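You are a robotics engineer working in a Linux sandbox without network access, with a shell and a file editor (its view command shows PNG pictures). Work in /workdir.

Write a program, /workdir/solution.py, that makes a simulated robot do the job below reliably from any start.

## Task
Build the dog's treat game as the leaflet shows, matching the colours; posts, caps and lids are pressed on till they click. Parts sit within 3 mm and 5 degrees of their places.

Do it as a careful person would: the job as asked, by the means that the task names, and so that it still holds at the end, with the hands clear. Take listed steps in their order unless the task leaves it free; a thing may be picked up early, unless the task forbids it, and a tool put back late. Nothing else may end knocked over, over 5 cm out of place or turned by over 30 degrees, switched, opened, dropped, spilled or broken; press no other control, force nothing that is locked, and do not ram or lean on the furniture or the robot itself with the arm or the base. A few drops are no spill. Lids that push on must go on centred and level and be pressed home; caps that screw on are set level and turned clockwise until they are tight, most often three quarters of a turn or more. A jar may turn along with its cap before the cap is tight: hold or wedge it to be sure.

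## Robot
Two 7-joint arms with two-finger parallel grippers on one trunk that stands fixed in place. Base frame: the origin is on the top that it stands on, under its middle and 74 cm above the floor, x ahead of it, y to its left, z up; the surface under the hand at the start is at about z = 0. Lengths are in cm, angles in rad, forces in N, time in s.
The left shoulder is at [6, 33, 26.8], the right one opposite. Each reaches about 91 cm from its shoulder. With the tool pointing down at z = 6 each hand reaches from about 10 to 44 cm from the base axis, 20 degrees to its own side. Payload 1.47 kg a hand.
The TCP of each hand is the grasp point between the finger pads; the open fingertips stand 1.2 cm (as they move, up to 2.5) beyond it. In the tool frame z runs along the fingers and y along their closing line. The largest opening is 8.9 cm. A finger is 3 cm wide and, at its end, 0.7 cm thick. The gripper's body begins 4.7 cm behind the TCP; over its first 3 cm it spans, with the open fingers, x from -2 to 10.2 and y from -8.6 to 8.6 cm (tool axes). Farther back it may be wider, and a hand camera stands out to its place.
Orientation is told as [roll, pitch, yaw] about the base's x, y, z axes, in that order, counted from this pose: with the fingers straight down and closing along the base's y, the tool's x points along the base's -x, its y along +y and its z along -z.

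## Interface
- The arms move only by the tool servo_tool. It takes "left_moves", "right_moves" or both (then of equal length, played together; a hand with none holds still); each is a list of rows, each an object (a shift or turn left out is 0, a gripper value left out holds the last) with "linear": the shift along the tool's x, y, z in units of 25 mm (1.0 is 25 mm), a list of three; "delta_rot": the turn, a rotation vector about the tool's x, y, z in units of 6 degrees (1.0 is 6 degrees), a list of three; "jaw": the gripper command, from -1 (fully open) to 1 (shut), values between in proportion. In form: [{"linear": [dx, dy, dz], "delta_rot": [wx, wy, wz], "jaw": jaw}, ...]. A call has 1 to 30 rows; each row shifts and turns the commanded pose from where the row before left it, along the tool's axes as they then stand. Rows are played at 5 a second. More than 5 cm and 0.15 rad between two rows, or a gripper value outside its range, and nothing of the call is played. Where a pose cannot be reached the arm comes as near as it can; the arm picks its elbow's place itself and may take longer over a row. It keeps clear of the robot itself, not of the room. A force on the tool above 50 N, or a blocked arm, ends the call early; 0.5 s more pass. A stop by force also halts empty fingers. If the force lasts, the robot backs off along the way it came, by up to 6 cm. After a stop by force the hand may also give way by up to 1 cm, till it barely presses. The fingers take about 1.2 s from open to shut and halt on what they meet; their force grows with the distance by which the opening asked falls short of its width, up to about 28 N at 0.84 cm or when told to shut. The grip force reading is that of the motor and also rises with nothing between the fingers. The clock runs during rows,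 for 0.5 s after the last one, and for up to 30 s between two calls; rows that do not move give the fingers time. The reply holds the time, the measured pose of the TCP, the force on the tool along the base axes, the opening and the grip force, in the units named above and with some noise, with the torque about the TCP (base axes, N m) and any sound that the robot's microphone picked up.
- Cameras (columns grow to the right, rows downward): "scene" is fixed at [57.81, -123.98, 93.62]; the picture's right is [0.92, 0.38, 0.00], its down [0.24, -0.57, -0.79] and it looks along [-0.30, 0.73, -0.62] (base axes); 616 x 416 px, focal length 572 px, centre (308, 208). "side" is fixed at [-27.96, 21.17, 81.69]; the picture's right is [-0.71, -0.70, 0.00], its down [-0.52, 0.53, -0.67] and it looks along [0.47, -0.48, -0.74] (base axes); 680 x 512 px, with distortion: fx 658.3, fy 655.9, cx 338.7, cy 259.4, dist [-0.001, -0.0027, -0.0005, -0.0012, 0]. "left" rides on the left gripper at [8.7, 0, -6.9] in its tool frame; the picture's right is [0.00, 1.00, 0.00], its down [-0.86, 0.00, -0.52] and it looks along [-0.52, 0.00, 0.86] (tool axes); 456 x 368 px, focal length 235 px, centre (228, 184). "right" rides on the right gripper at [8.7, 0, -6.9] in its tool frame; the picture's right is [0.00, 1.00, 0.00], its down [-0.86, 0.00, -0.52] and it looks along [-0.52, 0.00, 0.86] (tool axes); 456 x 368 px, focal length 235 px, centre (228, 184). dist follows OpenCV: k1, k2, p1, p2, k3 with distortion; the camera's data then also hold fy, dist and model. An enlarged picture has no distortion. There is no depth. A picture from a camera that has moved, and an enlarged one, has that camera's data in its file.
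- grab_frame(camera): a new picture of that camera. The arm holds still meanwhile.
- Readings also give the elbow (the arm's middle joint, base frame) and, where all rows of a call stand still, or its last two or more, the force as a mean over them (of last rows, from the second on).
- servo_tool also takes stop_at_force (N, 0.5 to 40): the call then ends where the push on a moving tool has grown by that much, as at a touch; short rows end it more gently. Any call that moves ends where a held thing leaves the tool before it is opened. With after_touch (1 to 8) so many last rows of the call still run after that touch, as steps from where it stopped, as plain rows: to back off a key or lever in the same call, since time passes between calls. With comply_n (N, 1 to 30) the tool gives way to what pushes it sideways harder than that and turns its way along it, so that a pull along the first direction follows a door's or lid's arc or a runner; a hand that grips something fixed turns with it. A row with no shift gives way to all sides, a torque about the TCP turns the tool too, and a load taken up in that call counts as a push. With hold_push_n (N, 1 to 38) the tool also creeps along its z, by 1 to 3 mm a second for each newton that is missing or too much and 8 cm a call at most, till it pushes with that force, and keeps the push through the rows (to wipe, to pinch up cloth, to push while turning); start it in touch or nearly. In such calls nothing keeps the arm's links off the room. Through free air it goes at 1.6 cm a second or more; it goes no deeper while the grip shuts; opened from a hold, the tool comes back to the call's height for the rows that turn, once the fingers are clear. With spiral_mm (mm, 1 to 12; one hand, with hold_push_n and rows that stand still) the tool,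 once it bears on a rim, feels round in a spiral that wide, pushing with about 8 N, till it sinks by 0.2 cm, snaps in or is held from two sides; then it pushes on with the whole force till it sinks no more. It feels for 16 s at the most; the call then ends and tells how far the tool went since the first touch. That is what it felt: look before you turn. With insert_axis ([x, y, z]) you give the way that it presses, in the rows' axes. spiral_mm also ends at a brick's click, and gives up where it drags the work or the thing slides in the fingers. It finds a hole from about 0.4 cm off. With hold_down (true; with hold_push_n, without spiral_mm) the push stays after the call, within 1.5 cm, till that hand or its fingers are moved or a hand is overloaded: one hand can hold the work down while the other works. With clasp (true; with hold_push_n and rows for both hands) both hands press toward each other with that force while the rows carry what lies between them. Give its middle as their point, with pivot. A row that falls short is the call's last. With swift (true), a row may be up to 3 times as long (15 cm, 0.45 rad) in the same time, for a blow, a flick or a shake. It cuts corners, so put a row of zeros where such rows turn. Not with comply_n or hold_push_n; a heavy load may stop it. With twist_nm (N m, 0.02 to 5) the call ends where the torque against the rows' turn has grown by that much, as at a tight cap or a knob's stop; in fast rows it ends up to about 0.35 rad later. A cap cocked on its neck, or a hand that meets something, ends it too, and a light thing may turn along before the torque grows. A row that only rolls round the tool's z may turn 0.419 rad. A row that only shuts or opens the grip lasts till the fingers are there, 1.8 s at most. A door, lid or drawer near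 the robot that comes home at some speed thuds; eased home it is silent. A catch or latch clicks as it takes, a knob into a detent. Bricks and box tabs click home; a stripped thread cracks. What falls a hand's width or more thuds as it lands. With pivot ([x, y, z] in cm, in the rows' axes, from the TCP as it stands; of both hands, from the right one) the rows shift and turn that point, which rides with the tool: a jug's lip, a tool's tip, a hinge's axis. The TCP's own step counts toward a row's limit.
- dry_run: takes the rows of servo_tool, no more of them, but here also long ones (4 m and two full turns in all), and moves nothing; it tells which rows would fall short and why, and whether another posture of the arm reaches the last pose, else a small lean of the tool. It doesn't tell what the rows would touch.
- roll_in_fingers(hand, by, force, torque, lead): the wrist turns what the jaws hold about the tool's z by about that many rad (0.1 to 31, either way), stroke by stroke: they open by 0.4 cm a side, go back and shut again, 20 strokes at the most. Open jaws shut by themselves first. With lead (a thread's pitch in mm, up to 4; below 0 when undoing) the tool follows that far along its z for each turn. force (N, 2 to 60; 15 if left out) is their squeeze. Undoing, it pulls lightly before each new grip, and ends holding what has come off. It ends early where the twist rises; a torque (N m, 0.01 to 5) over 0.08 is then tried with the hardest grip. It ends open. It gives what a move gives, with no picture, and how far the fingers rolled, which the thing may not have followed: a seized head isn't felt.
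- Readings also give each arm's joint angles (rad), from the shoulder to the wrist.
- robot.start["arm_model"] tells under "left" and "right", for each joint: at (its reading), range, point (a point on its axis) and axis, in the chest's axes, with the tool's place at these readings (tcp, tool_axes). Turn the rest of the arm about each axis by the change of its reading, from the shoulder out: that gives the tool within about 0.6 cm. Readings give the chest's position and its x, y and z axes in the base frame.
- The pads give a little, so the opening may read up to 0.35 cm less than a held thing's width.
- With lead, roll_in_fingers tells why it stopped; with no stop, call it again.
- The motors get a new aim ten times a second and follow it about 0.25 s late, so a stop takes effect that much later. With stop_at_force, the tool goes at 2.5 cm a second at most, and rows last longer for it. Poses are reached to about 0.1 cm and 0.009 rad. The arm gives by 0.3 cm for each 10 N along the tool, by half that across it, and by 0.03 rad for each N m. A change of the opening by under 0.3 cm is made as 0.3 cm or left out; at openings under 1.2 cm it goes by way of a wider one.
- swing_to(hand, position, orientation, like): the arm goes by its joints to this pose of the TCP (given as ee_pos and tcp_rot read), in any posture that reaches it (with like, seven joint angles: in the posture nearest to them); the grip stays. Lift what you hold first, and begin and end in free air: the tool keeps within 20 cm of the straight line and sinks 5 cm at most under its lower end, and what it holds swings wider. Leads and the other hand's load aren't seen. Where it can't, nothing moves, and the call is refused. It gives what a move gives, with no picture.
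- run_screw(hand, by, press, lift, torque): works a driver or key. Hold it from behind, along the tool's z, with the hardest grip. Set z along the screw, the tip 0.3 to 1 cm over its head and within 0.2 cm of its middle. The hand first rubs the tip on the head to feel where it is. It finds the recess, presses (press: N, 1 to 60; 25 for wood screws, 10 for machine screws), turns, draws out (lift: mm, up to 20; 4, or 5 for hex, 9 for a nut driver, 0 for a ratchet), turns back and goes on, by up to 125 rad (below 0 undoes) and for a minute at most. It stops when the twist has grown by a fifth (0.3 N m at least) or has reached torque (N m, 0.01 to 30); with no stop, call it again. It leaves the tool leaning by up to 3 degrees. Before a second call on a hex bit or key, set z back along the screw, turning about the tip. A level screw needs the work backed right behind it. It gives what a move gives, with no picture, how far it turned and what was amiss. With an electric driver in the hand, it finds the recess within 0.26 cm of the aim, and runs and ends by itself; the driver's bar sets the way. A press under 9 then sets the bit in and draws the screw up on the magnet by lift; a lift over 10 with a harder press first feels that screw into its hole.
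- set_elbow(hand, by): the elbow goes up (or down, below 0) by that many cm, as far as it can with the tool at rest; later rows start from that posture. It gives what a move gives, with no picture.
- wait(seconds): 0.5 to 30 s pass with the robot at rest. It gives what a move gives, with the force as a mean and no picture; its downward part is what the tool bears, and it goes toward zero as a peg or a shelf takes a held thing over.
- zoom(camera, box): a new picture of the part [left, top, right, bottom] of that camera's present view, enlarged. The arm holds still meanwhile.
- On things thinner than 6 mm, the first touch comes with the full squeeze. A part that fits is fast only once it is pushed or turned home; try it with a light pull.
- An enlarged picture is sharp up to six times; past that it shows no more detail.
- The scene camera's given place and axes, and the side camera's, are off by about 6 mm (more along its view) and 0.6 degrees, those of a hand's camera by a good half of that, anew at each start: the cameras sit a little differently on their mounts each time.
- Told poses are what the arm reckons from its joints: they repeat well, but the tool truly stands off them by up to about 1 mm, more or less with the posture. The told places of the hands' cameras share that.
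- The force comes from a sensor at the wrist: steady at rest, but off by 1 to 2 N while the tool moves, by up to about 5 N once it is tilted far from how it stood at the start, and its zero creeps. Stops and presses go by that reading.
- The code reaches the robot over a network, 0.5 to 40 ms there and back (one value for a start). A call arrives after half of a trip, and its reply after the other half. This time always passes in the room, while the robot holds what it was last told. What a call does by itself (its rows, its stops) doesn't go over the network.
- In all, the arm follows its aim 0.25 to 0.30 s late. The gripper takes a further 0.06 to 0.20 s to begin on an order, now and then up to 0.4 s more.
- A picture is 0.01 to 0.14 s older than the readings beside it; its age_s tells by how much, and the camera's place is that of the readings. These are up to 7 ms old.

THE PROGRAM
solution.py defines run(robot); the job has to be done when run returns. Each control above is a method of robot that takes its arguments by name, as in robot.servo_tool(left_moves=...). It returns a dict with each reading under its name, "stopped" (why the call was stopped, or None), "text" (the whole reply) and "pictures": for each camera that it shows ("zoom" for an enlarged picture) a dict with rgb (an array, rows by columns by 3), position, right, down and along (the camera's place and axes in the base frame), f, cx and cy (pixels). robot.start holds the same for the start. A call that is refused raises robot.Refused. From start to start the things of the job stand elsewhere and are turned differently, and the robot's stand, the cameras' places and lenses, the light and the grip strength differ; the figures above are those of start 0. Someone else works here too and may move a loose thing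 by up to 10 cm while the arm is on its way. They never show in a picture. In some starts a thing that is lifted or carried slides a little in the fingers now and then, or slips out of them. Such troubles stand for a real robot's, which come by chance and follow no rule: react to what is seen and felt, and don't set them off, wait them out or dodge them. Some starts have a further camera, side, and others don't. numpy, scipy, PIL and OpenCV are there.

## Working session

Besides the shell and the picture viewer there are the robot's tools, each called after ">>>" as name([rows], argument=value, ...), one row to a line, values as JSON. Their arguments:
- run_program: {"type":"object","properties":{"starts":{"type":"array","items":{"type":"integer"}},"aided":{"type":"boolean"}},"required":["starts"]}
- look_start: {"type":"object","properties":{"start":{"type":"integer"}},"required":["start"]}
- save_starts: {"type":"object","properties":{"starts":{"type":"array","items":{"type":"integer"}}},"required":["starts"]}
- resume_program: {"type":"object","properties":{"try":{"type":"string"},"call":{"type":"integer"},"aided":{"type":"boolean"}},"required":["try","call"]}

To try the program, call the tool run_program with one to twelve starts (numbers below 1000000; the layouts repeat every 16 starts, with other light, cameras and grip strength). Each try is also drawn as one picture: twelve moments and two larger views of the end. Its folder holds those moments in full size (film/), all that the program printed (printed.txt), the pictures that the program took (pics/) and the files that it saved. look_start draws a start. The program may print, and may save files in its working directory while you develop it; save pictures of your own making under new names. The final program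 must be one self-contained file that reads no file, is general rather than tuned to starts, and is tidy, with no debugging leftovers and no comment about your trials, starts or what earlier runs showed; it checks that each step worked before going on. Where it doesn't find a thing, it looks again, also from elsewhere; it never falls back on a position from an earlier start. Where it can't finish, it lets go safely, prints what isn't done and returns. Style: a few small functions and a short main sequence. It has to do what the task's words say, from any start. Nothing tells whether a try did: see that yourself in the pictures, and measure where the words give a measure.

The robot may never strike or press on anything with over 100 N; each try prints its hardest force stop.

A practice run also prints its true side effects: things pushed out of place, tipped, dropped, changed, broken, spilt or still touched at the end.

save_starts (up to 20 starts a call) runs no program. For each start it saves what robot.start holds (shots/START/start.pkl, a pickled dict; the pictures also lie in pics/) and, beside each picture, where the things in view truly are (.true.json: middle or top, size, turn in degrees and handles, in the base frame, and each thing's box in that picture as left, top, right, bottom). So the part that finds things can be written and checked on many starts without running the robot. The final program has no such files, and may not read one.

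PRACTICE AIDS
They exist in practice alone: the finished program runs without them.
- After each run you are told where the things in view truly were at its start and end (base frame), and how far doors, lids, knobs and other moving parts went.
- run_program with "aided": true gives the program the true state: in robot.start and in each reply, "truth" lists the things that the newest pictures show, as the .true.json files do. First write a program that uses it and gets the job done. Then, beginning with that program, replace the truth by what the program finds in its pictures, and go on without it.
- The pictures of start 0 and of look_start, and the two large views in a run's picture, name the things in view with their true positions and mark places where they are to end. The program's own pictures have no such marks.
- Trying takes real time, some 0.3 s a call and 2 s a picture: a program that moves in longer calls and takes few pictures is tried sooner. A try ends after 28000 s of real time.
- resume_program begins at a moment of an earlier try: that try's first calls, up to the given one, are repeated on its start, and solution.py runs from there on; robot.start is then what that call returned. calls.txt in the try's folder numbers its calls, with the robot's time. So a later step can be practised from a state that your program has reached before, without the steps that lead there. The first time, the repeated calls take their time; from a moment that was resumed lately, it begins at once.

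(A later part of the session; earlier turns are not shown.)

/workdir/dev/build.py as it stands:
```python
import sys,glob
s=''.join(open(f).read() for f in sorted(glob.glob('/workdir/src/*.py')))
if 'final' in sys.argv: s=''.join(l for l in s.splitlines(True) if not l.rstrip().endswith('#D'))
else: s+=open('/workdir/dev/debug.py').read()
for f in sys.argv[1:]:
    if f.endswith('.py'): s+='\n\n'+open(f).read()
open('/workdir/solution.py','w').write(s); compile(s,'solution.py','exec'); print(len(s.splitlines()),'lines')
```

>>> run_program(starts=[4001,4002,4003,4005,4006,4007,4008,4009,4011,4013,4014,4015])

```text
start 4001: the program ran to its end; ended at 864 s after 609 calls; force stops 0; side effects: none; picture: runs/038_start4001/film.png
truly, at the start (base frame, cm): treat game board middle [30.5, -23.7, 1.4], turned -73.0 degrees; green cup middle [28.2, -47.1, 2.3], turned 91.0 degrees; green cup middle [41.0, -48.0, 2.3], turned 95.0 degrees; green cup middle [41.3, -65.7, 2.3], turned 118.0 degrees; treat tube middle [15.3, -50.3, 5.0], turned -53.0 degrees; treat tube middle [15.8, -61.8, 5.0], turned -63.0 degrees; red post middle [9.2, 11.3, 6.0], turned -66.0 degrees; red post cap middle [25.6, 14.7, 1.0], turned -115.0 degrees; yellow post middle [22.2, 8.5, 6.0], turned -125.0 degrees; yellow post cap middle [29.5, 4.0, 1.0], turned -86.0 degrees; blue post middle [22.5, 2.6, 6.0], turned -61.0 degrees; blue post cap middle [28.0, -3.0, 1.0], turned -90.0 degrees; orange lid middle [43.2, -1.9, 0.8], turned 94.0 degrees; orange lid middle [32.9, 12.1, 0.8], turned 86.0 degrees
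truly, at the end (base frame, cm): treat game board middle [30.4, -23.6, 1.4], turned -72.0 degrees; green cup middle [29.1, -34.1, 4.2], turned 10.0 degrees; green cup middle [23.3, -15.6, 4.2], turned -37.0 degrees; green cup middle [26.3, -24.8, 4.2], turned -45.0 degrees; treat tube middle [35.7, -26.8, 9.1], turned -72.0 degrees; treat tube middle [32.8, -17.7, 9.1], turned 108.0 degrees; red post middle [31.3, -13.2, 6.9], turned -72.0 degrees; red post cap middle [31.3, -13.2, 12.7], turned -72.0 degrees; yellow post middle [34.2, -22.3, 6.9], turned -73.0 degrees; yellow post cap middle [34.2, -22.3, 12.7], turned -73.0 degrees; blue post middle [37.2, -31.5, 6.9], turned -72.0 degrees; blue post cap middle [37.2, -31.5, 12.7], turned 108.0 degrees; orange lid middle [35.7, -26.8, 13.8], turned -8.0 degrees; orange lid middle [32.8, -17.7, 13.8], turned 134.0 degrees
blue post: it slipped out of the fingers
red cap: it is not where it was
The game is built.

start 4002: the program ran to its end; ended at 1189 s after 799 calls; force stops 0; side effects: none; picture: runs/038_start4002/film.png
truly, at the start (base frame, cm): treat game board middle [27.7, -22.5, 1.4], turned -83.0 degrees; green cup middle [22.9, -48.0, 2.3], turned 89.0 degrees; green cup middle [40.2, -56.3, 2.3], turned 123.0 degrees; green cup middle [34.4, -65.0, 2.3], turned 92.0 degrees; treat tube middle [14.2, -46.1, 5.0], turned -98.0 degrees; treat tube middle [17.2, -61.5, 5.0], turned -114.0 degrees; red post middle [8.6, 5.0, 6.0], turned -65.0 degrees; red post cap middle [26.1, 14.6, 1.0], turned -114.0 degrees; yellow post middle [12.9, -5.1, 6.0], turned -69.0 degrees; yellow post cap middle [25.6, 7.9, 1.0], turned -66.0 degrees; blue post middle [9.9, -11.3, 6.0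], turned -129.0 degrees; blue post cap middle [18.9, -0.9, 1.0], turned -62.0 degrees; orange lid middle [30.9, -1.8, 0.8], turned 94.0 degrees; orange lid middle [35.7, 13.8, 0.8], turned 70.0 degrees; leaflet middle [56.6, -22.7, 13.3], turned -97.0 degrees
truly, at the end (base frame, cm): treat game board middle [27.7, -22.6, 1.4], turned -83.0 degrees; green cup middle [22.1, -13.6, 4.2], turned -75.0 degrees; green cup middle [23.3, -23.1, 4.2], turned -39.0 degrees; green cup middle [24.5, -32.7, 4.2], turned 13.0 degrees; treat tube middle [32.3, -26.9, 9.1], turned 97.0 degrees; treat tube middle [31.1, -17.3, 9.1], turned 97.0 degrees; red post middle [30.5, -12.6, 6.9], turned -83.0 degrees; red post cap middle [30.5, -12.6, 12.7], turned -83.0 degrees; yellow post middle [31.7, -22.2, 6.9], turned -83.0 degrees; yellow post cap middle [31.7, -22.2, 12.7], turned 7.0 degrees; blue post middle [32.8, -31.7, 6.9], turned -83.0 degrees; blue post cap middle [32.8, -31.7, 12.7], turned -172.0 degrees; orange lid middle [32.3, -26.9, 13.8], turned 108.0 degrees; orange lid middle [31.0, -17.4, 13.8], turned 104.0 degrees
yellow post: it slipped out of the fingers
blue post: it is not where it was
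blue post: it is not where it was
The game is built.

start 4003: the program ran to its end; ended at 870 s after 594 calls; force stops 1, the hardest at 51 N; side effects: none; picture: runs/038_start4003/film.png
truly, at the start (base frame, cm): treat game board middle [45.2, -0.8, 1.4], turned -178.0 degrees; green cup middle [22.8, -10.5, 2.3], turned 19.0 degrees; green cup middle [20.9, -0.6, 2.3], turned 19.0 degrees; green cup middle [5.1, 9.0, 2.3], turned -20.0 degrees; treat tube middle [22.2, 13.1, 5.0], turned 158.0 degrees; treat tube middle [12.1, 20.8, 5.0], turned 178.0 degrees; red post middle [69.6, 23.4, 6.0], turned -176.0 degrees; red post cap middle [71.7, 12.4, 1.0], turned -146.0 degrees; yellow post middle [79.2, 10.2, 6.0], turned 150.0 degrees; yellow post cap middle [79.0, 3.6, 1.0], turned 159.0 degrees; blue post middle [61.4, 17.6, 6.0], turned 154.0 degrees; blue post cap middle [65.3, 5.8, 1.0], turned 179.0 degrees; orange lid middle [69.0, -0.8, 0.8], turned -6.0 degrees; orange lid middle [79.7, -6.1, 0.8], turned -12.0 degrees; leaflet middle [55.3, -25.9, 13.3], turned -167.0 degrees
truly, at the end (base frame, cm): treat game board middle [45.3, -0.8, 1.4], turned -178.0 degrees; green cup middle [35.7, 3.2, 4.2], turned 131.0 degrees; green cup middle [54.9, 3.9, 4.2], turned 128.0 degrees; green cup middle [45.3, 3.5, 4.2], turned 100.0 degrees; treat tube middle [50.4, -4.7, 9.1], turned -178.0 degrees; treat tube middle [40.6, -5.0, 9.1], turned 2.0 degrees; red post middle [55.1, -4.5, 6.9], turned -178.0 degrees; red post cap middle [55.1, -4.5, 12.7], turned -88.0 degrees; yellow post middle [45.5, -4.8, 6.9], turned -178.0 degrees; yellow post cap middle [45.5, -4.8, 12.7], turned -178.0 degrees; blue post middle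 [35.9, -5.1, 6.9], turned -179.0 degrees; blue post cap middle [35.9, -5.1, 12.7], turned -178.0 degrees; orange lid middle [50.4, -4.7, 13.8], turned 19.0 degrees; orange lid middle [40.6, -5.0, 13.8], turned 109.0 degrees
The game is built.

start 4005: the program ran to its end; ended at 956 s after 658 calls; force stops 0; side effects: none; picture: runs/038_start4005/film.png
truly, at the start (base frame, cm): treat game board middle [30.7, -23.3, 1.4], turned -89.0 degrees; green cup middle [39.6, -44.7, 2.3], turned 98.0 degrees; green cup middle [34.6, -53.0, 2.3], turned 56.0 degrees; green cup middle [40.6, -65.6, 2.3], turned 67.0 degrees; treat tube middle [17.8, -47.4, 5.0], turned -114.0 degrees; treat tube middle [19.7, -61.0, 5.0], turned -101.0 degrees; red post middle [12.6, 11.3, 6.0], turned -113.0 degrees; red post cap middle [20.8, 10.8, 1.0], turned -98.0 degrees; yellow post middle [12.6, -8.6, 6.0], turned -94.0 degrees; yellow post cap middle [27.0, 5.3, 1.0], turned -87.0 degrees; blue post middle [20.7, 0.9, 6.0], turned -84.0 degrees; blue post cap middle [26.1, -4.2, 1.0], turned -101.0 degrees; orange lid middle [33.3, -3.5, 0.8], turned 112.0 degrees; orange lid middle [29.7, 13.5, 0.8], turned 120.0 degrees; leaflet middle [59.9, -30.1, 13.3], turned -81.0 degrees
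truly, at the end (base frame, cm): treat game board middle [30.8, -23.4, 1.4], turned -89.0 degrees; green cup middle [26.5, -13.7, 4.2], turned -84.0 degrees; green cup middle [26.5, -33.0, 4.2], turned -60.0 degrees; green cup middle [26.6, -23.4, 4.2], turned -102.0 degrees; treat tube middle [34.9, -28.2, 9.1], turned 91.0 degrees; treat tube middle [34.8, -18.7, 9.1], turned 91.0 degrees; red post middle [34.7, -13.7, 6.9], turned -89.0 degrees; red post cap middle [34.8, -13.7, 12.8], turned -89.0 degrees; yellow post middle [34.8, -23.3, 6.9], turned -89.0 degrees; yellow post cap middle [34.8, -23.3, 12.7], turned -89.0 degrees; blue post middle [35.0, -32.9, 6.9], turned 91.0 degrees; blue post cap middle [35.0, -32.9, 12.7], turned 91.0 degrees; orange lid middle [35.0, -28.2, 13.8], turned 114.0 degrees; orange lid middle [34.8, -18.7, 13.8], turned 169.0 degrees
yellow cap: it is not where it was
orange lid: it slipped out of the fingers
The game is built.

start 4006: the program ran to its end; ended at 792 s after 552 calls; force stops 0; side effects: none; picture: runs/038_start4006/film.png
truly, at the start (base frame, cm): treat game board middle [31.4, -28.8, 1.4], turned -93.0 degrees; green cup middle [28.0, -52.5, 2.3], turned 51.0 degrees; green cup middle [38.0, -55.5, 2.3], turned 65.0 degrees; green cup middle [34.7, -64.8, 2.3], turned 90.0 degrees; treat tube middle [10.1, -46.7, 5.0], turned -74.0 degrees; treat tube middle [15.4, -63.3, 5.0], turned -104.0 degrees; red post middle [8.2, -4.6, 6.0], turned -102.0 degrees; red post cap middle [28.2, 8.6, 1.0], turned -97.0 degrees; yellow post middle [18.5, 1.6, 6.0], turned -87.0 degrees; yellow post cap middle [21.9, -8.3, 1.0], turned -88.0 degrees; blue post middle [16.0, -18.3, 6.0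], turned -78.0 degrees; blue post cap middle [29.6, -4.7, 1.0], turned -83.0 degrees; orange lid middle [44.2, -7.0, 0.8], turned 59.0 degrees; orange lid middle [28.3, 2.3, 0.8], turned 89.0 degrees; leaflet middle [60.3, -33.4, 13.3], turned -89.0 degrees
truly, at the end (base frame, cm): treat game board middle [31.4, -28.8, 1.4], turned -94.0 degrees; green cup middle [27.1, -28.6, 4.2], turned -123.0 degrees; green cup middle [27.7, -18.9, 4.2], turned -126.0 degrees; green cup middle [26.4, -38.1, 4.2], turned 10.0 degrees; treat tube middle [35.1, -33.9, 9.1], turned -94.0 degrees; treat tube middle [35.7, -24.4, 9.1], turned 86.0 degrees; red post middle [36.0, -19.5, 6.9], turned -94.0 degrees; red post cap middle [36.0, -19.5, 12.7], turned -93.0 degrees; yellow post middle [35.4, -29.1, 6.9], turned -94.0 degrees; yellow post cap middle [35.4, -29.1, 12.7], turned -94.0 degrees; blue post middle [34.8, -38.6, 6.9], turned 87.0 degrees; blue post cap middle [34.8, -38.6, 12.8], turned 87.0 degrees; orange lid middle [35.7, -24.4, 13.8], turned 120.0 degrees; orange lid middle [35.1, -33.9, 13.8], turned 116.0 degrees
The game is built.

start 4007: the program ran to its end; ended at 849 s after 565 calls; force stops 0; side effects: none; picture: runs/038_start4007/film.png
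truly, at the start (base frame, cm): treat game board middle [24.6, -23.3, 1.4], turned -103.0 degrees; green cup middle [33.8, -45.8, 2.3], turned 106.0 degrees; green cup middle [22.3, -47.2, 2.3], turned 97.0 degrees; green cup middle [39.9, -58.5, 2.3], turned 108.0 degrees; treat tube middle [14.1, -49.5, 5.0], turned -105.0 degrees; treat tube middle [21.9, -62.7, 5.0], turned -78.0 degrees; red post middle [12.3, 11.4, 6.0], turned -73.0 degrees; red post cap middle [23.7, 15.0, 1.0], turned -122.0 degrees; yellow post middle [11.7, 2.5, 6.0], turned -120.0 degrees; yellow post cap middle [41.4, -5.9, 1.0], turned -70.0 degrees; blue post middle [21.4, -2.9, 6.0], turned -90.0 degrees; blue post cap middle [29.1, -0.6, 1.0], turned -88.0 degrees; orange lid middle [43.2, 2.1, 0.8], turned 85.0 degrees; orange lid middle [33.4, 10.6, 0.8], turned 118.0 degrees; leaflet middle [59.7, -24.2, 13.3], turned -93.0 degrees
truly, at the end (base frame, cm): treat game board middle [24.7, -23.3, 1.4], turned -104.0 degrees; green cup middle [18.3, -31.5, 4.2], turned -134.0 degrees; green cup middle [20.5, -22.2, 4.2], turned -100.0 degrees; green cup middle [22.7, -12.9, 4.2], turned -92.0 degrees; treat tube middle [27.4, -28.9, 9.1], turned 76.0 degrees; treat tube middle [29.7, -19.7, 9.1], turned 76.0 degrees; red post middle [30.8, -14.9, 6.9], turned -104.0 degrees; red post cap middle [30.8, -14.9, 12.7], turned -104.0 degrees; yellow post middle [28.6, -24.3, 6.9], turned -104.0 degrees; yellow post cap middle [28.6, -24.3, 12.7], turned -14.0 degrees; blue post middle [26.3, -33.6, 6.9], turned -104.0 degrees; blue post cap middle [26.3, -33.6, 12.7], turned -104.0 degrees; orange lid middle [27.4, -28.9, 13.8], turned 118.0 degrees; orange lid middle [29.7, -19.7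, 13.8], turned 132.0 degrees
The game is built.

start 4008: the program ran to its end; ended at 1308 s after 875 calls; force stops 0; side effects: none; picture: runs/038_start4008/film.png
truly, at the start (base frame, cm): treat game board middle [33.7, -28.7, 1.4], turned -82.0 degrees; green cup middle [36.4, -49.2, 2.3], turned 66.0 degrees; green cup middle [27.5, -59.3, 2.3], turned 87.0 degrees; green cup middle [40.4, -69.9, 2.3], turned 67.0 degrees; treat tube middle [16.1, -47.7, 5.0], turned -77.0 degrees; treat tube middle [17.1, -66.2, 5.0], turned -73.0 degrees; red post middle [18.1, 9.3, 6.0], turned -126.0 degrees; red post cap middle [26.8, 10.2, 1.0], turned -113.0 degrees; yellow post middle [19.6, -1.5, 6.0], turned -72.0 degrees; yellow post cap middle [31.8, 1.9, 1.0], turned -71.0 degrees; blue post middle [19.6, -8.9, 6.0], turned -110.0 degrees; blue post cap middle [31.1, -8.4, 1.0], turned -93.0 degrees; orange lid middle [39.3, -5.9, 0.8], turned 95.0 degrees; orange lid middle [42.4, 8.1, 0.8], turned 99.0 degrees; leaflet middle [60.8, -19.7, 13.3], turned -78.0 degrees
truly, at the end (base frame, cm): treat game board middle [34.1, -28.8, 1.4], turned -83.0 degrees; green cup middle [28.7, -19.6, 4.2], turned -130.0 degrees; green cup middle [30.9, -38.8, 4.2], turned 11.0 degrees; green cup middle [29.7, -29.2, 4.2], turned -98.0 degrees; treat tube middle [38.6, -32.9, 9.1], turned -83.0 degrees; treat tube middle [37.5, -23.7, 9.1], turned 97.0 degrees; red post middle [36.9, -18.7, 6.9], turned 97.0 degrees; red post cap middle [36.9, -18.7, 12.7], turned -83.0 degrees; yellow post middle [38.0, -28.3, 6.9], turned -84.0 degrees; yellow post cap middle [38.0, -28.3, 12.7], turned 7.0 degrees; blue post middle [39.2, -37.8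, 6.9], turned 97.0 degrees; blue post cap middle [39.2, -37.8, 12.8], turned 97.0 degrees; orange lid middle [37.5, -23.7, 13.8], turned 132.0 degrees; orange lid middle [38.6, -32.9, 13.8], turned -48.0 degrees
red post: it slipped out of the fingers
red post: it slipped out of the fingers
red post: it is not where it was
red post: it slipped out of the fingers
yellow post: it slipped out of the fingers
The game is built.

start 4009: the program ran to its end; ended at 1057 s after 723 calls; force stops 0; side effects: none; picture: runs/038_start4009/film.png
truly, at the start (base frame, cm): treat game board middle [30.5, -23.7, 1.4], turned -65.0 degrees; green cup middle [35.3, -45.9, 2.3], turned 59.0 degrees; green cup middle [42.6, -54.3, 2.3], turned 79.0 degrees; green cup middle [40.4, -64.8, 2.3], turned 73.0 degrees; treat tube middle [20.0, -48.1, 5.0], turned -56.0 degrees; treat tube middle [21.4, -62.2, 5.0], turned -77.0 degrees; red post middle [9.9, 0.2, 6.0], turned -96.0 degrees; red post cap middle [19.6, 15.5, 1.0], turned -74.0 degrees; yellow post middle [11.4, 5.4, 6.0], turned -101.0 degrees; yellow post cap middle [22.1, 9.0, 1.0], turned -86.0 degrees; blue post middle [11.4, -11.7, 6.0], turned -68.0 degrees; blue post cap middle [15.6, -2.6, 1.0], turned -88.0 degrees; orange lid middle [37.4, -0.5, 0.8], turned 92.0 degrees; orange lid middle [46.2, 1.2, 0.8], turned 76.0 degrees; leaflet middle [62.1, -24.0, 13.3], turned -90.0 degrees
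truly, at the end (base frame, cm): treat game board middle [30.5, -23.8, 1.4], turned -65.0 degrees; green cup middle [30.5, -34.4, 4.2], turned -29.0 degrees; green cup middle [22.4, -16.7, 4.2], turned -82.0 degrees; green cup middle [26.5, -25.7, 4.2], turned 1.0 degrees; treat tube middle [36.1, -26.4, 9.1], turned -65.0 degrees; treat tube middle [32.1, -17.7, 9.1], turned 115.0 degrees; red post middle [30.1, -13.4, 6.9], turned -65.0 degrees; red post cap middle [30.1, -13.4, 12.7], turned -65.0 degrees; yellow post middle [34.1, -22.1, 6.9], turned 115.0 degrees; yellow post cap middle [34.1, -22.1, 12.7], turned 114.0 degrees; blue post middle [38.1, -30.8, 6.9], turned 115.0 degrees; blue post cap middle [38.1, -30.8, 12.7], turned 114.0 degrees; orange lid middle [32.1, -17.7, 13.8], turned -35.0 degrees; orange lid middle [36.1, -26.4, 13.8], turned -19.0 degrees
orange lid: it did not go in
orange lid: it does not sit in its place
orange lid: it does not sit in its place
The game is built.

start 4011: the program ran to its end; ended at 817 s after 551 calls; force stops 0; side effects: none; picture: runs/038_start4011/film.png
truly, at the start (base frame, cm): treat game board middle [34.3, -27.8, 1.4], turned -108.0 degrees; green cup middle [34.6, -50.6, 2.3], turned 75.0 degrees; green cup middle [41.5, -59.5, 2.3], turned 76.0 degrees; green cup middle [32.6, -66.1, 2.3], turned 120.0 degrees; treat tube middle [15.4, -53.4, 5.0], turned -89.0 degrees; treat tube middle [24.2, -56.1, 5.0], turned -108.0 degrees; red post middle [16.9, 5.4, 6.0], turned -124.0 degrees; red post cap middle [27.2, 9.2, 1.0], turned -119.0 degrees; yellow post middle [12.2, -1.4, 6.0], turned -55.0 degrees; yellow post cap middle [34.5, 2.4, 1.0], turned -99.0 degrees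; blue post middle [24.5, -4.9, 6.0], turned -54.0 degrees; blue post cap middle [31.9, -5.1, 1.0], turned -71.0 degrees; orange lid middle [42.9, -5.5, 0.8], turned 79.0 degrees; orange lid middle [52.2, 4.2, 0.8], turned 125.0 degrees; leaflet middle [62.4, -28.8, 13.3], turned -96.0 degrees
truly, at the end (base frame, cm): treat game board middle [34.3, -27.6, 1.4], turned -108.0 degrees; green cup middle [27.2, -35.4, 4.2], turned -61.0 degrees; green cup middle [33.2, -17.0, 4.2], turned -140.0 degrees; green cup middle [30.2, -26.2, 4.2], turned -56.0 degrees; treat tube middle [36.7, -33.4, 9.1], turned 73.0 degrees; treat tube middle [39.5, -24.4, 9.1], turned 73.0 degrees; red post middle [41.0, -19.7, 6.9], turned -108.0 degrees; red post cap middle [41.0, -19.7, 12.7], turned -107.0 degrees; yellow post middle [38.1, -28.8, 6.9], turned -109.0 degrees; yellow post cap middle [38.1, -28.8, 12.7], turned -108.0 degrees; blue post middle [35.2, -38.0, 6.9], turned -107.0 degrees; blue post cap middle [35.2, -38.0, 12.8], turned -17.0 degrees; orange lid middle [39.5, -24.4, 13.8], turned 127.0 degrees; orange lid middle [36.7, -33.4, 13.8], turned 164.0 degrees
The game is built.

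start 4013: the program ran to its end; ended at 804 s after 549 calls; force stops 0; side effects: none; picture: runs/038_start4013/film.png
truly, at the start (base frame, cm): treat game board middle [25.8, -22.1, 1.4], turned -92.0 degrees; green cup middle [36.2, -43.4, 2.3], turned 86.0 degrees; green cup middle [31.0, -56.7, 2.3], turned 86.0 degrees; green cup middle [30.9, -68.7, 2.3], turned 93.0 degrees; treat tube middle [19.6, -45.2, 5.0], turned -87.0 degrees; treat tube middle [22.0, -57.2, 5.0], turned -82.0 degrees; red post middle [8.4, 6.3, 6.0], turned -56.0 degrees; red post cap middle [17.0, 7.8, 1.0], turned -98.0 degrees; yellow post middle [9.1, -7.3, 6.0], turned -124.0 degrees; yellow post cap middle [20.1, -3.2, 1.0], turned -94.0 degrees; blue post middle [8.5, -15.0, 6.0], turned -67.0 degrees; blue post cap middle [29.9, 1.0, 1.0], turned -88.0 degrees; orange lid middle [41.3, 2.3, 0.8], turned 72.0 degrees; orange lid middle [40.3, 10.6, 0.8], turned 64.0 degrees; leaflet middle [55.0, -24.6, 13.3], turned -81.0 degrees
truly, at the end (base frame, cm): treat game board middle [25.8, -21.9, 1.4], turned -92.0 degrees; green cup middle [21.2, -31.3, 4.2], turned 128.0 degrees; green cup middle [21.8, -12.1, 4.2], turned -105.0 degrees; green cup middle [21.6, -21.6, 4.2], turned -83.0 degrees; treat tube middle [29.7, -27.0, 9.1], turned 88.0 degrees; treat tube middle [29.9, -17.4, 9.1], turned 88.0 degrees; red post middle [30.1, -12.4, 6.9], turned -92.0 degrees; red post cap middle [30.1, -12.4, 12.7], turned -92.0 degrees; yellow post middle [29.8, -22.0, 6.9], turned 88.0 degrees; yellow post cap middle [29.8, -22.0, 12.7], turned -92.0 degrees; blue post middle [29.5, -31.6, 6.9], turned -92.0 degrees; blue post cap middle [29.5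, -31.6, 12.8], turned -92.0 degrees; orange lid middle [29.9, -17.4, 13.8], turned 90.0 degrees; orange lid middle [29.7, -27.0, 13.8], turned 90.0 degrees
The game is built.

start 4014: the program ran to its end; ended at 876 s after 600 calls; force stops 0; side effects: none; picture: runs/038_start4014/film.png
truly, at the start (base frame, cm): treat game board middle [24.0, -26.5, 1.4], turned -92.0 degrees; green cup middle [38.2, -35.4, 2.3], turned 62.0 degrees; green cup middle [39.3, -44.3, 2.3], turned 94.0 degrees; green cup middle [33.6, -66.3, 2.3], turned 117.0 degrees; treat tube middle [16.7, -48.6, 5.0], turned -58.0 degrees; treat tube middle [14.0, -62.6, 5.0], turned -85.0 degrees; red post middle [12.4, 9.9, 6.0], turned -83.0 degrees; red post cap middle [21.5, 11.0, 1.0], turned -113.0 degrees; yellow post middle [9.3, -6.2, 6.0], turned -61.0 degrees; yellow post cap middle [41.3, -6.8, 1.0], turned -77.0 degrees; blue post middle [15.0, -7.2, 6.0], turned -61.0 degrees; blue post cap middle [22.6, -6.9, 1.0], turned -103.0 degrees; orange lid middle [37.5, 2.9, 0.8], turned 98.0 degrees; orange lid middle [46.2, 9.8, 0.8], turned 105.0 degrees; leaflet middle [59.2, -32.8, 13.3], turned -83.0 degrees
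truly, at the end (base frame, cm): treat game board middle [24.1, -26.6, 1.4], turned -92.0 degrees; green cup middle [20.0, -16.8, 4.2], turned -158.0 degrees; green cup middle [19.7, -26.3, 4.2], turned -124.0 degrees; green cup middle [19.5, -35.9, 4.2], turned -93.0 degrees; treat tube middle [27.9, -31.5, 9.1], turned 88.0 degrees; treat tube middle [28.2, -22.0, 9.1], turned 88.0 degrees; red post middle [28.3, -17.1, 6.9], turned -92.0 degrees; red post cap middle [28.3, -17.1, 12.7], turned -92.0 degrees; yellow post middle [28.1, -26.7, 6.9], turned -92.0 degrees; yellow post cap middle [28.1, -26.7, 12.7], turned -2.0 degrees; blue post middle [27.8, -36.3, 6.9], turned 88.0 degrees; blue post cap middle [27.8, -36.3, 12.7], turned 88.0 degrees; orange lid middle [28.2, -22.0, 13.8], turned 128.0 degrees; orange lid middle [27.9, -31.5, 13.8], turned 158.0 degrees
green cup: it is not where it was
the kit: the right hand fell short of its aim
The game is built.

start 4015: the program ran to its end; ended at 823 s after 555 calls; force stops 0; side effects: none; picture: runs/038_start4015/film.png
truly, at the start (base frame, cm): treat game board middle [29.7, -25.7, 1.4], turned -78.0 degrees; green cup middle [32.1, -47.4, 2.3], turned 110.0 degrees; green cup middle [31.1, -55.3, 2.3], turned 81.0 degrees; green cup middle [32.8, -65.3, 2.3], turned 114.0 degrees; treat tube middle [20.0, -50.1, 5.0], turned -108.0 degrees; treat tube middle [8.4, -62.7, 5.0], turned -126.0 degrees; red post middle [18.8, 14.9, 6.0], turned -56.0 degrees; red post cap middle [16.2, 4.5, 1.0], turned -98.0 degrees; yellow post middle [14.0, -8.1, 6.0], turned -114.0 degrees; yellow post cap middle [27.0, 7.1, 1.0], turned -86.0 degrees; blue post middle [22.3, -5.2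, 6.0], turned -111.0 degrees; blue post cap middle [26.6, 0.8, 1.0], turned -86.0 degrees; orange lid middle [43.2, -2.1, 0.8], turned 79.0 degrees; orange lid middle [33.2, 11.1, 0.8], turned 91.0 degrees; leaflet middle [54.2, -29.4, 13.3], turned -95.0 degrees
truly, at the end (base frame, cm): treat game board middle [29.6, -25.8, 1.4], turned -78.0 degrees; green cup middle [23.4, -17.3, 4.2], turned -55.0 degrees; green cup middle [27.3, -36.2, 4.2], turned 19.0 degrees; green cup middle [25.4, -26.7, 4.2], turned -27.0 degrees; treat tube middle [34.5, -29.5, 9.1], turned -78.0 degrees; treat tube middle [32.6, -20.4, 9.1], turned 102.0 degrees; red post middle [31.5, -15.6, 6.9], turned -78.0 degrees; red post cap middle [31.5, -15.6, 12.7], turned -78.0 degrees; yellow post middle [33.5, -25.0, 6.9], turned 102.0 degrees; yellow post cap middle [33.5, -25.0, 12.7], turned -78.0 degrees; blue post middle [35.5, -34.3, 6.9], turned 102.0 degrees; blue post cap middle [35.5, -34.3, 12.7], turned 102.0 degrees; orange lid middle [34.5, -29.5, 13.8], turned -27.0 degrees; orange lid middle [32.6, -20.4, 13.8], turned 142.0 degrees
The game is built.
```

```bash
cd /workdir && ls runs/038_start4009 runs/038_start4009/film | tr '\n' ' '; ls runs/038_start4009/pics | wc -l; ls runs/038_start4009/pics | tail -4; cat runs/038_start4009/printed.txt | cut -c1-200; grep -v -E "^[0-9]+ [0-9.]+ s [a-z_]+$" runs/038_start4003/calls.txt | head -5
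cat > dev/measure.py <<'EOF'
import numpy as np
# true end positions as told after the run: board x y yaw | 3 cups | 2 tubes (yaw) | red, yellow, blue post+cap (yaw) | 2 lids
D={
4001:"30.4 -23.6 -72|29.1 -34.1 23.3 -15.6 26.3 -24.8|35.7 -26.8 -72 32.8 -17.7 108|31.3 -13.2 -72 31.3 -13.2 -72 34.2 -22.3 -73 34.2 -22.3 -73 37.2 -31.5 -72 37.2 -31.5 108|35.7 -26.8 32.8 -17.7",
4002:"27.7 -22.6 -83|22.1 -13.6 23.3 -23.1 24.5 -32.7|32.3 -26.9 97 31.1 -17.3 97|30.5 -12.6 -83 30.5 -12.6 -83 31.7 -22.2 -83 31.7 -22.2 7 32.8 -31.7 -83 32.8 -31.7 -172|32.3 -26.9 31.0 -17.4",
4003:"45.3 -0.8 -178|35.7 3.2 54.9 3.9 45.3 3.5|50.4 -4.7 -178 40.6 -5.0 2|55.1 -4.5 -178 55.1 -4.5 -88 45.5 -4.8 -178 45.5 -4.8 -178 35.9 -5.1 -179 35.9 -5.1 -178|50.4 -4.7 40.6 -5.0",
4005:"30.8 -23.4 -89|26.5 -13.7 26.5 -33.0 26.6 -23.4|34.9 -28.2 91 34.8 -18.7 91|34.7 -13.7 -89 34.8 -13.7 -89 34.8 -23.3 -89 34.8 -23.3 -89 35.0 -32.9 91 35.0 -32.9 91|35.0 -28.2 34.8 -18.7",
4006:"31.4 -28.8 -94|27.1 -28.6 27.7 -18.9 26.4 -38.1|35.1 -33.9 -94 35.7 -24.4 86|36.0 -19.5 -94 36.0 -19.5 -93 35.4 -29.1 -94 35.4 -29.1 -94 34.8 -38.6 87 34.8 -38.6 87|35.7 -24.4 35.1 -33.9",
4007:"24.7 -23.3 -104|18.3 -31.5 20.5 -22.2 22.7 -12.9|27.4 -28.9 76 29.7 -19.7 76|30.8 -14.9 -104 30.8 -14.9 -104 28.6 -24.3 -104 28.6 -24.3 -14 26.3 -33.6 -104 26.3 -33.6 -104|27.4 -28.9 29.7 -19.7",
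4008:"34.1 -28.8 -83|28.7 -19.6 30.9 -38.8 29.7 -29.2|38.6 -32.9 -83 37.5 -23.7 97|36.9 -18.7 97 36.9 -18.7 -83 38.0 -28.3 -84 38.0 -28.3 7 39.2 -37.8 97 39.2 -37.8 97|37.5 -23.7 38.6 -32.9",
4009:"30.5 -23.8 -65|30.5 -34.4 22.4 -16.7 26.5 -25.7|36.1 -26.4 -65 32.1 -17.7 115|30.1 -13.4 -65 30.1 -13.4 -65 34.1 -22.1 115 34.1 -22.1 114 38.1 -30.8 115 38.1 -30.8 114|32.1 -17.7 36.1 -26.4",
4011:"34.3 -27.6 -108|27.2 -35.4 33.2 -17.0 30.2 -26.2|36.7 -33.4 73 39.5 -24.4 73|41.0 -19.7 -108 41.0 -19.7 -107 38.1 -28.8 -109 38.1 -28.8 -108 35.2 -38.0 -107 35.2 -38.0 -17|39.5 -24.4 36.7 -33.4",
4013:"25.8 -21.9 -92|21.2 -31.3 21.8 -12.1 21.6 -21.6|29.7 -27.0 88 29.9 -17.4 88|30.1 -12.4 -92 30.1 -12.4 -92 29.8 -22.0 88 29.8 -22.0 -92 29.5 -31.6 -92 29.5 -31.6 -92|29.9 -17.4 29.7 -27.0",
4014:"24.1 -26.6 -92|20.0 -16.8 19.7 -26.3 19.5 -35.9|27.9 -31.5 88 28.2 -22.0 88|28.3 -17.1 -92 28.3 -17.1 -92 28.1 -26.7 -92 28.1 -26.7 -2 27.8 -36.3 88 27.8 -36.3 88|28.2 -22.0 27.9 -31.5",
4015:"29.6 -25.8 -78|23.4 -17.3 27.3 -36.2 25.4 -26.7|34.5 -29.5 -78 32.6 -20.4 102|31.5 -15.6 -78 31.5 -15.6 -78 33.5 -25.0 102 33.5 -25.0 -78 35.5 -34.3 102 35.5 -34.3 102|34.5 -29.5 32.6 -20.4"}
for s,t in D.items():
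    b,c,tu,p,l=[np.array(x.split(),float) for x in t.split('|')]; a=np.radians(b[2]); R=np.array([[np.cos(a),np.sin(a)],[-np.sin(a),np.cos(a)]])
    loc=lambda q:(q[:,:2]-b[:2])@R.T
    c,tu,p,l=c.reshape(-1,2),tu.reshape(-1,3),p.reshape(-1,3),l.reshape(-1,2)
    def e(q,xs,y): q=loc(q); q=q[np.argsort(q[:,0])]; return 10*np.hypot(q[:,0]-xs,q[:,1]-y).max()
    pe=10*np.hypot(*(loc(p)-np.c_[np.repeat([-9.6,0,9.6],2),[4]*6]).T).max()
    ang=max(abs((np.r_[tu[:,2],p[::2,2]]-b[2]+90)%180-90).max(),abs((p[1::2,2]-b[2]+45)%90-45).max())
    print(s,f'mm: cups {e(c,[-9.6,0,9.6],-4.32):.1f} tubes {e(tu,[-4.8,4.8],4):.1f} lids {e(l,[-4.8,4.8],4):.1f} posts+caps {pe:.1f}  deg {ang:.0f}')
EOF
python3 dev/measure.py
python3 - <<'EOF'
import cv2,glob,numpy as np
ims=[]
for d in sorted(glob.glob('/workdir/runs/038_start*')):
    f=sorted(glob.glob(d+'/pics/*zoom*.png'))[-1]; im=cv2.resize(cv2.imread(f),(400,322)); cv2.putText(im,d[-4:],(5,22),0,0.7,(0,255,255),2); ims.append(im)
cv2.imwrite('/workdir/dev/a.png',np.vstack([np.hstack(ims[i:i+4]) for i in (0,4,8)]))
EOF
```

```text
runs/038_start4009: calls.txt film film.png pics printed.txt solution.py  runs/038_start4009/film: 00_0s.png 01_41s.png 02_88s.png 03_126s.png 04_179s.png 05_253s.png 06_350s.png 07_487s.png 08_669s.png 09_783s.png 10_919s.png 11_1057s.png 362
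775_right.json
775_right.png
776_zoom.json
776_zoom.png
orange lid: it did not go in
orange lid: it does not sit in its place
orange lid: it does not sit in its place
The game is built.
4001 mm: cups 2.1 tubes 1.3 lids 1.3 posts+caps 0.7  deg 1
4002 mm: cups 1.4 tubes 0.5 lids 1.0 posts+caps 0.9  deg 1
4003 mm: cups 1.6 tubes 1.8 lids 1.8 posts+caps 0.8  deg 1
4005 mm: cups 2.6 tubes 1.9 lids 1.9 posts+caps 1.7  deg 0
4006 mm: cups 1.0 tubes 1.1 lids 1.1 posts+caps 1.0  deg 1
4007 mm: cups 1.4 tubes 1.0 lids 1.0 posts+caps 1.2  deg 0
4008 mm: cups 2.1 tubes 1.9 lids 1.9 posts+caps 0.8  deg 1
4009 mm: cups 2.6 tubes 0.8 lids 0.8 posts+caps 0.8  deg 1
4011 mm: cups 1.4 tubes 1.6 lids 1.6 posts+caps 0.7  deg 1
4013 mm: cups 1.9 tubes 1.8 lids 1.8 posts+caps 0.6  deg 0
4014 mm: cups 1.7 tubes 0.9 lids 0.9 posts+caps 1.4  deg 0
4015 mm: cups 1.3 tubes 1.6 lids 1.6 posts+caps 0.6  deg 0
```

View /workdir/dev/a.png

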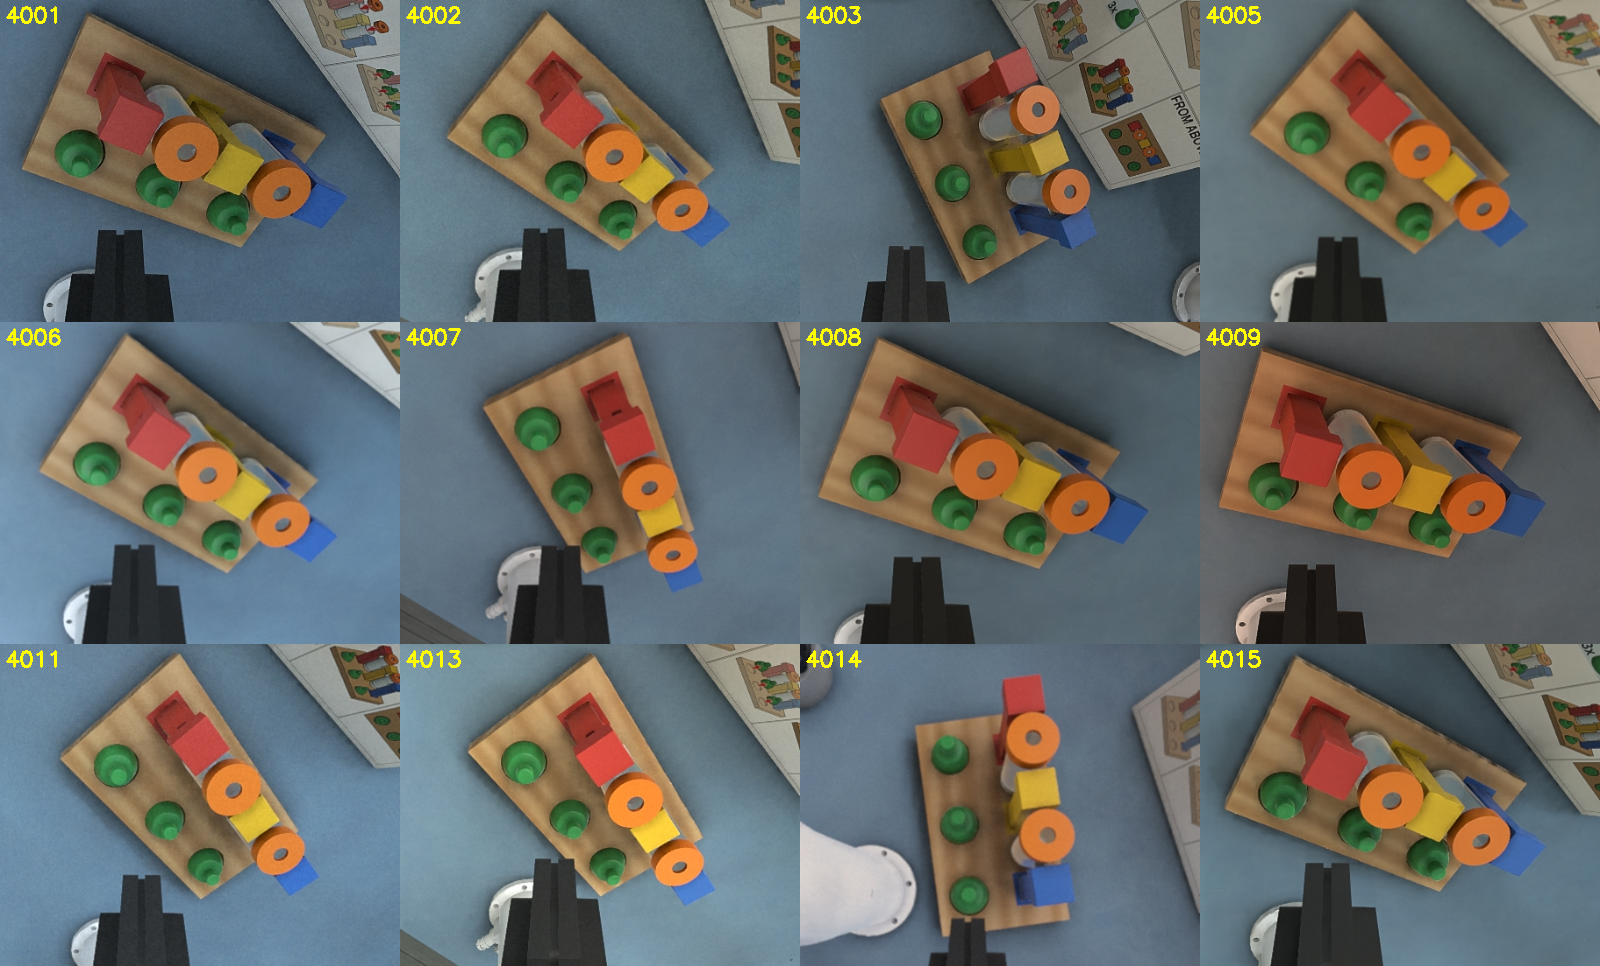

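```bash
cd /workdir && python3 dev/build.py
```

```text
1451 lines
```

>>> run_program(starts=[4009,4003], aided=true)

```text
start 4009: the program ran to its end; ended at 1444 s after 969 calls; force stops 0; side effects: none; picture: runs/039_start4009/film.png
truly, at the start (base frame, cm): treat game board middle [30.5, -23.7, 1.4], turned -65.0 degrees; green cup middle [35.3, -45.9, 2.3], turned 59.0 degrees; green cup middle [42.6, -54.3, 2.3], turned 79.0 degrees; green cup middle [40.4, -64.8, 2.3], turned 73.0 degrees; treat tube middle [20.0, -48.1, 5.0], turned -56.0 degrees; treat tube middle [21.4, -62.2, 5.0], turned -77.0 degrees; red post middle [9.9, 0.2, 6.0], turned -96.0 degrees; red post cap middle [19.6, 15.5, 1.0], turned -74.0 degrees; yellow post middle [11.4, 5.4, 6.0], turned -101.0 degrees; yellow post cap middle [22.1, 9.0, 1.0], turned -86.0 degrees; blue post middle [11.4, -11.7, 6.0], turned -68.0 degrees; blue post cap middle [15.6, -2.6, 1.0], turned -88.0 degrees; orange lid middle [37.4, -0.5, 0.8], turned 92.0 degrees; orange lid middle [46.2, 1.2, 0.8], turned 76.0 degrees; leaflet middle [62.1, -24.0, 13.3], turned -90.0 degrees
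truly, at the end (base frame, cm): treat game board middle [30.6, -23.7, 1.4], turned -66.0 degrees; green cup middle [30.6, -34.3, 4.2], turned -56.0 degrees; green cup middle [22.6, -16.7, 4.2], turned -82.0 degrees; green cup middle [26.7, -25.6, 4.2], turned 20.0 degrees; treat tube middle [36.2, -26.4, 9.1], turned -66.0 degrees; treat tube middle [32.2, -17.5, 9.1], turned 114.0 degrees; red post middle [30.3, -13.3, 6.9], turned -66.0 degrees; red post cap middle [30.3, -13.3, 12.7], turned -66.0 degrees; yellow post middle [34.2, -22.0, 6.9], turned 115.0 degrees; yellow post cap middle [34.2, -22.0, 12.7], turned 114.0 degrees; blue post middle [38.2, -30.8, 6.9], turned 114.0 degrees; blue post cap middle [38.2, -30.8, 12.7], turned 114.0 degrees; orange lid middle [36.2, -26.4, 13.8], turned -30.0 degrees; orange lid middle [32.2, -17.5, 13.8], turned -20.0 degrees
orange lid: it was not made out in the hand
orange lid: it was not made out in the hand
orange lid: it was not made out in the hand
orange lid: it was not made out in the hand
orange lid: it did not go in
orange lid: it does not sit in its place
The game is built.

start 4003: the program ran to its end; ended at 940 s after 634 calls; force stops 0; side effects: none; picture: runs/039_start4003/film.png
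truly, at the start (base frame, cm): treat game board middle [45.2, -0.8, 1.4], turned -178.0 degrees; green cup middle [22.8, -10.5, 2.3], turned 19.0 degrees; green cup middle [20.9, -0.6, 2.3], turned 19.0 degrees; green cup middle [5.1, 9.0, 2.3], turned -20.0 degrees; treat tube middle [22.2, 13.1, 5.0], turned 158.0 degrees; treat tube middle [12.1, 20.8, 5.0], turned 178.0 degrees; red post middle [69.6, 23.4, 6.0], turned -176.0 degrees; red post cap middle [71.7, 12.4, 1.0], turned -146.0 degrees; yellow post middle [79.2, 10.2, 6.0], turned 150.0 degrees; yellow post cap middle [79.0, 3.6, 1.0], turned 159.0 degrees; blue post middle [61.4, 17.6, 6.0], turned 154.0 degrees; blue post cap middle [65.3, 5.8, 1.0], turned 179.0 degrees; orange lid middle [69.0, -0.8, 0.8], turned -6.0 degrees; orange lid middle [79.7, -6.1, 0.8], turned -12.0 degrees; leaflet middle [55.3, -25.9, 13.3], turned -167.0 degrees
truly, at the end (base frame, cm): treat game board middle [45.2, -0.7, 1.4], turned -178.0 degrees; green cup middle [35.6, 3.3, 4.2], turned 153.0 degrees; green cup middle [54.8, 3.9, 4.2], turned 152.0 degrees; green cup middle [45.2, 3.7, 4.2], turned 56.0 degrees; treat tube middle [50.3, -4.6, 9.1], turned -178.0 degrees; treat tube middle [40.7, -4.9, 9.1], turned 2.0 degrees; red post middle [55.0, -4.4, 6.9], turned -178.0 degrees; red post cap middle [55.0, -4.4, 12.7], turned -178.0 degrees; yellow post middle [45.4, -4.7, 6.9], turned -178.0 degrees; yellow post cap middle [45.4, -4.7, 12.7], turned -178.0 degrees; blue post middle [35.8, -5.1, 6.9], turned -178.0 degrees; blue post cap middle [35.8, -5.1, 12.7], turned -89.0 degrees; orange lid middle [40.7, -5.0, 13.8], turned 29.0 degrees; orange lid middle [50.3, -4.6, 13.8], turned 83.0 degrees
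yellow cap: it is not where it was
The game is built.
```

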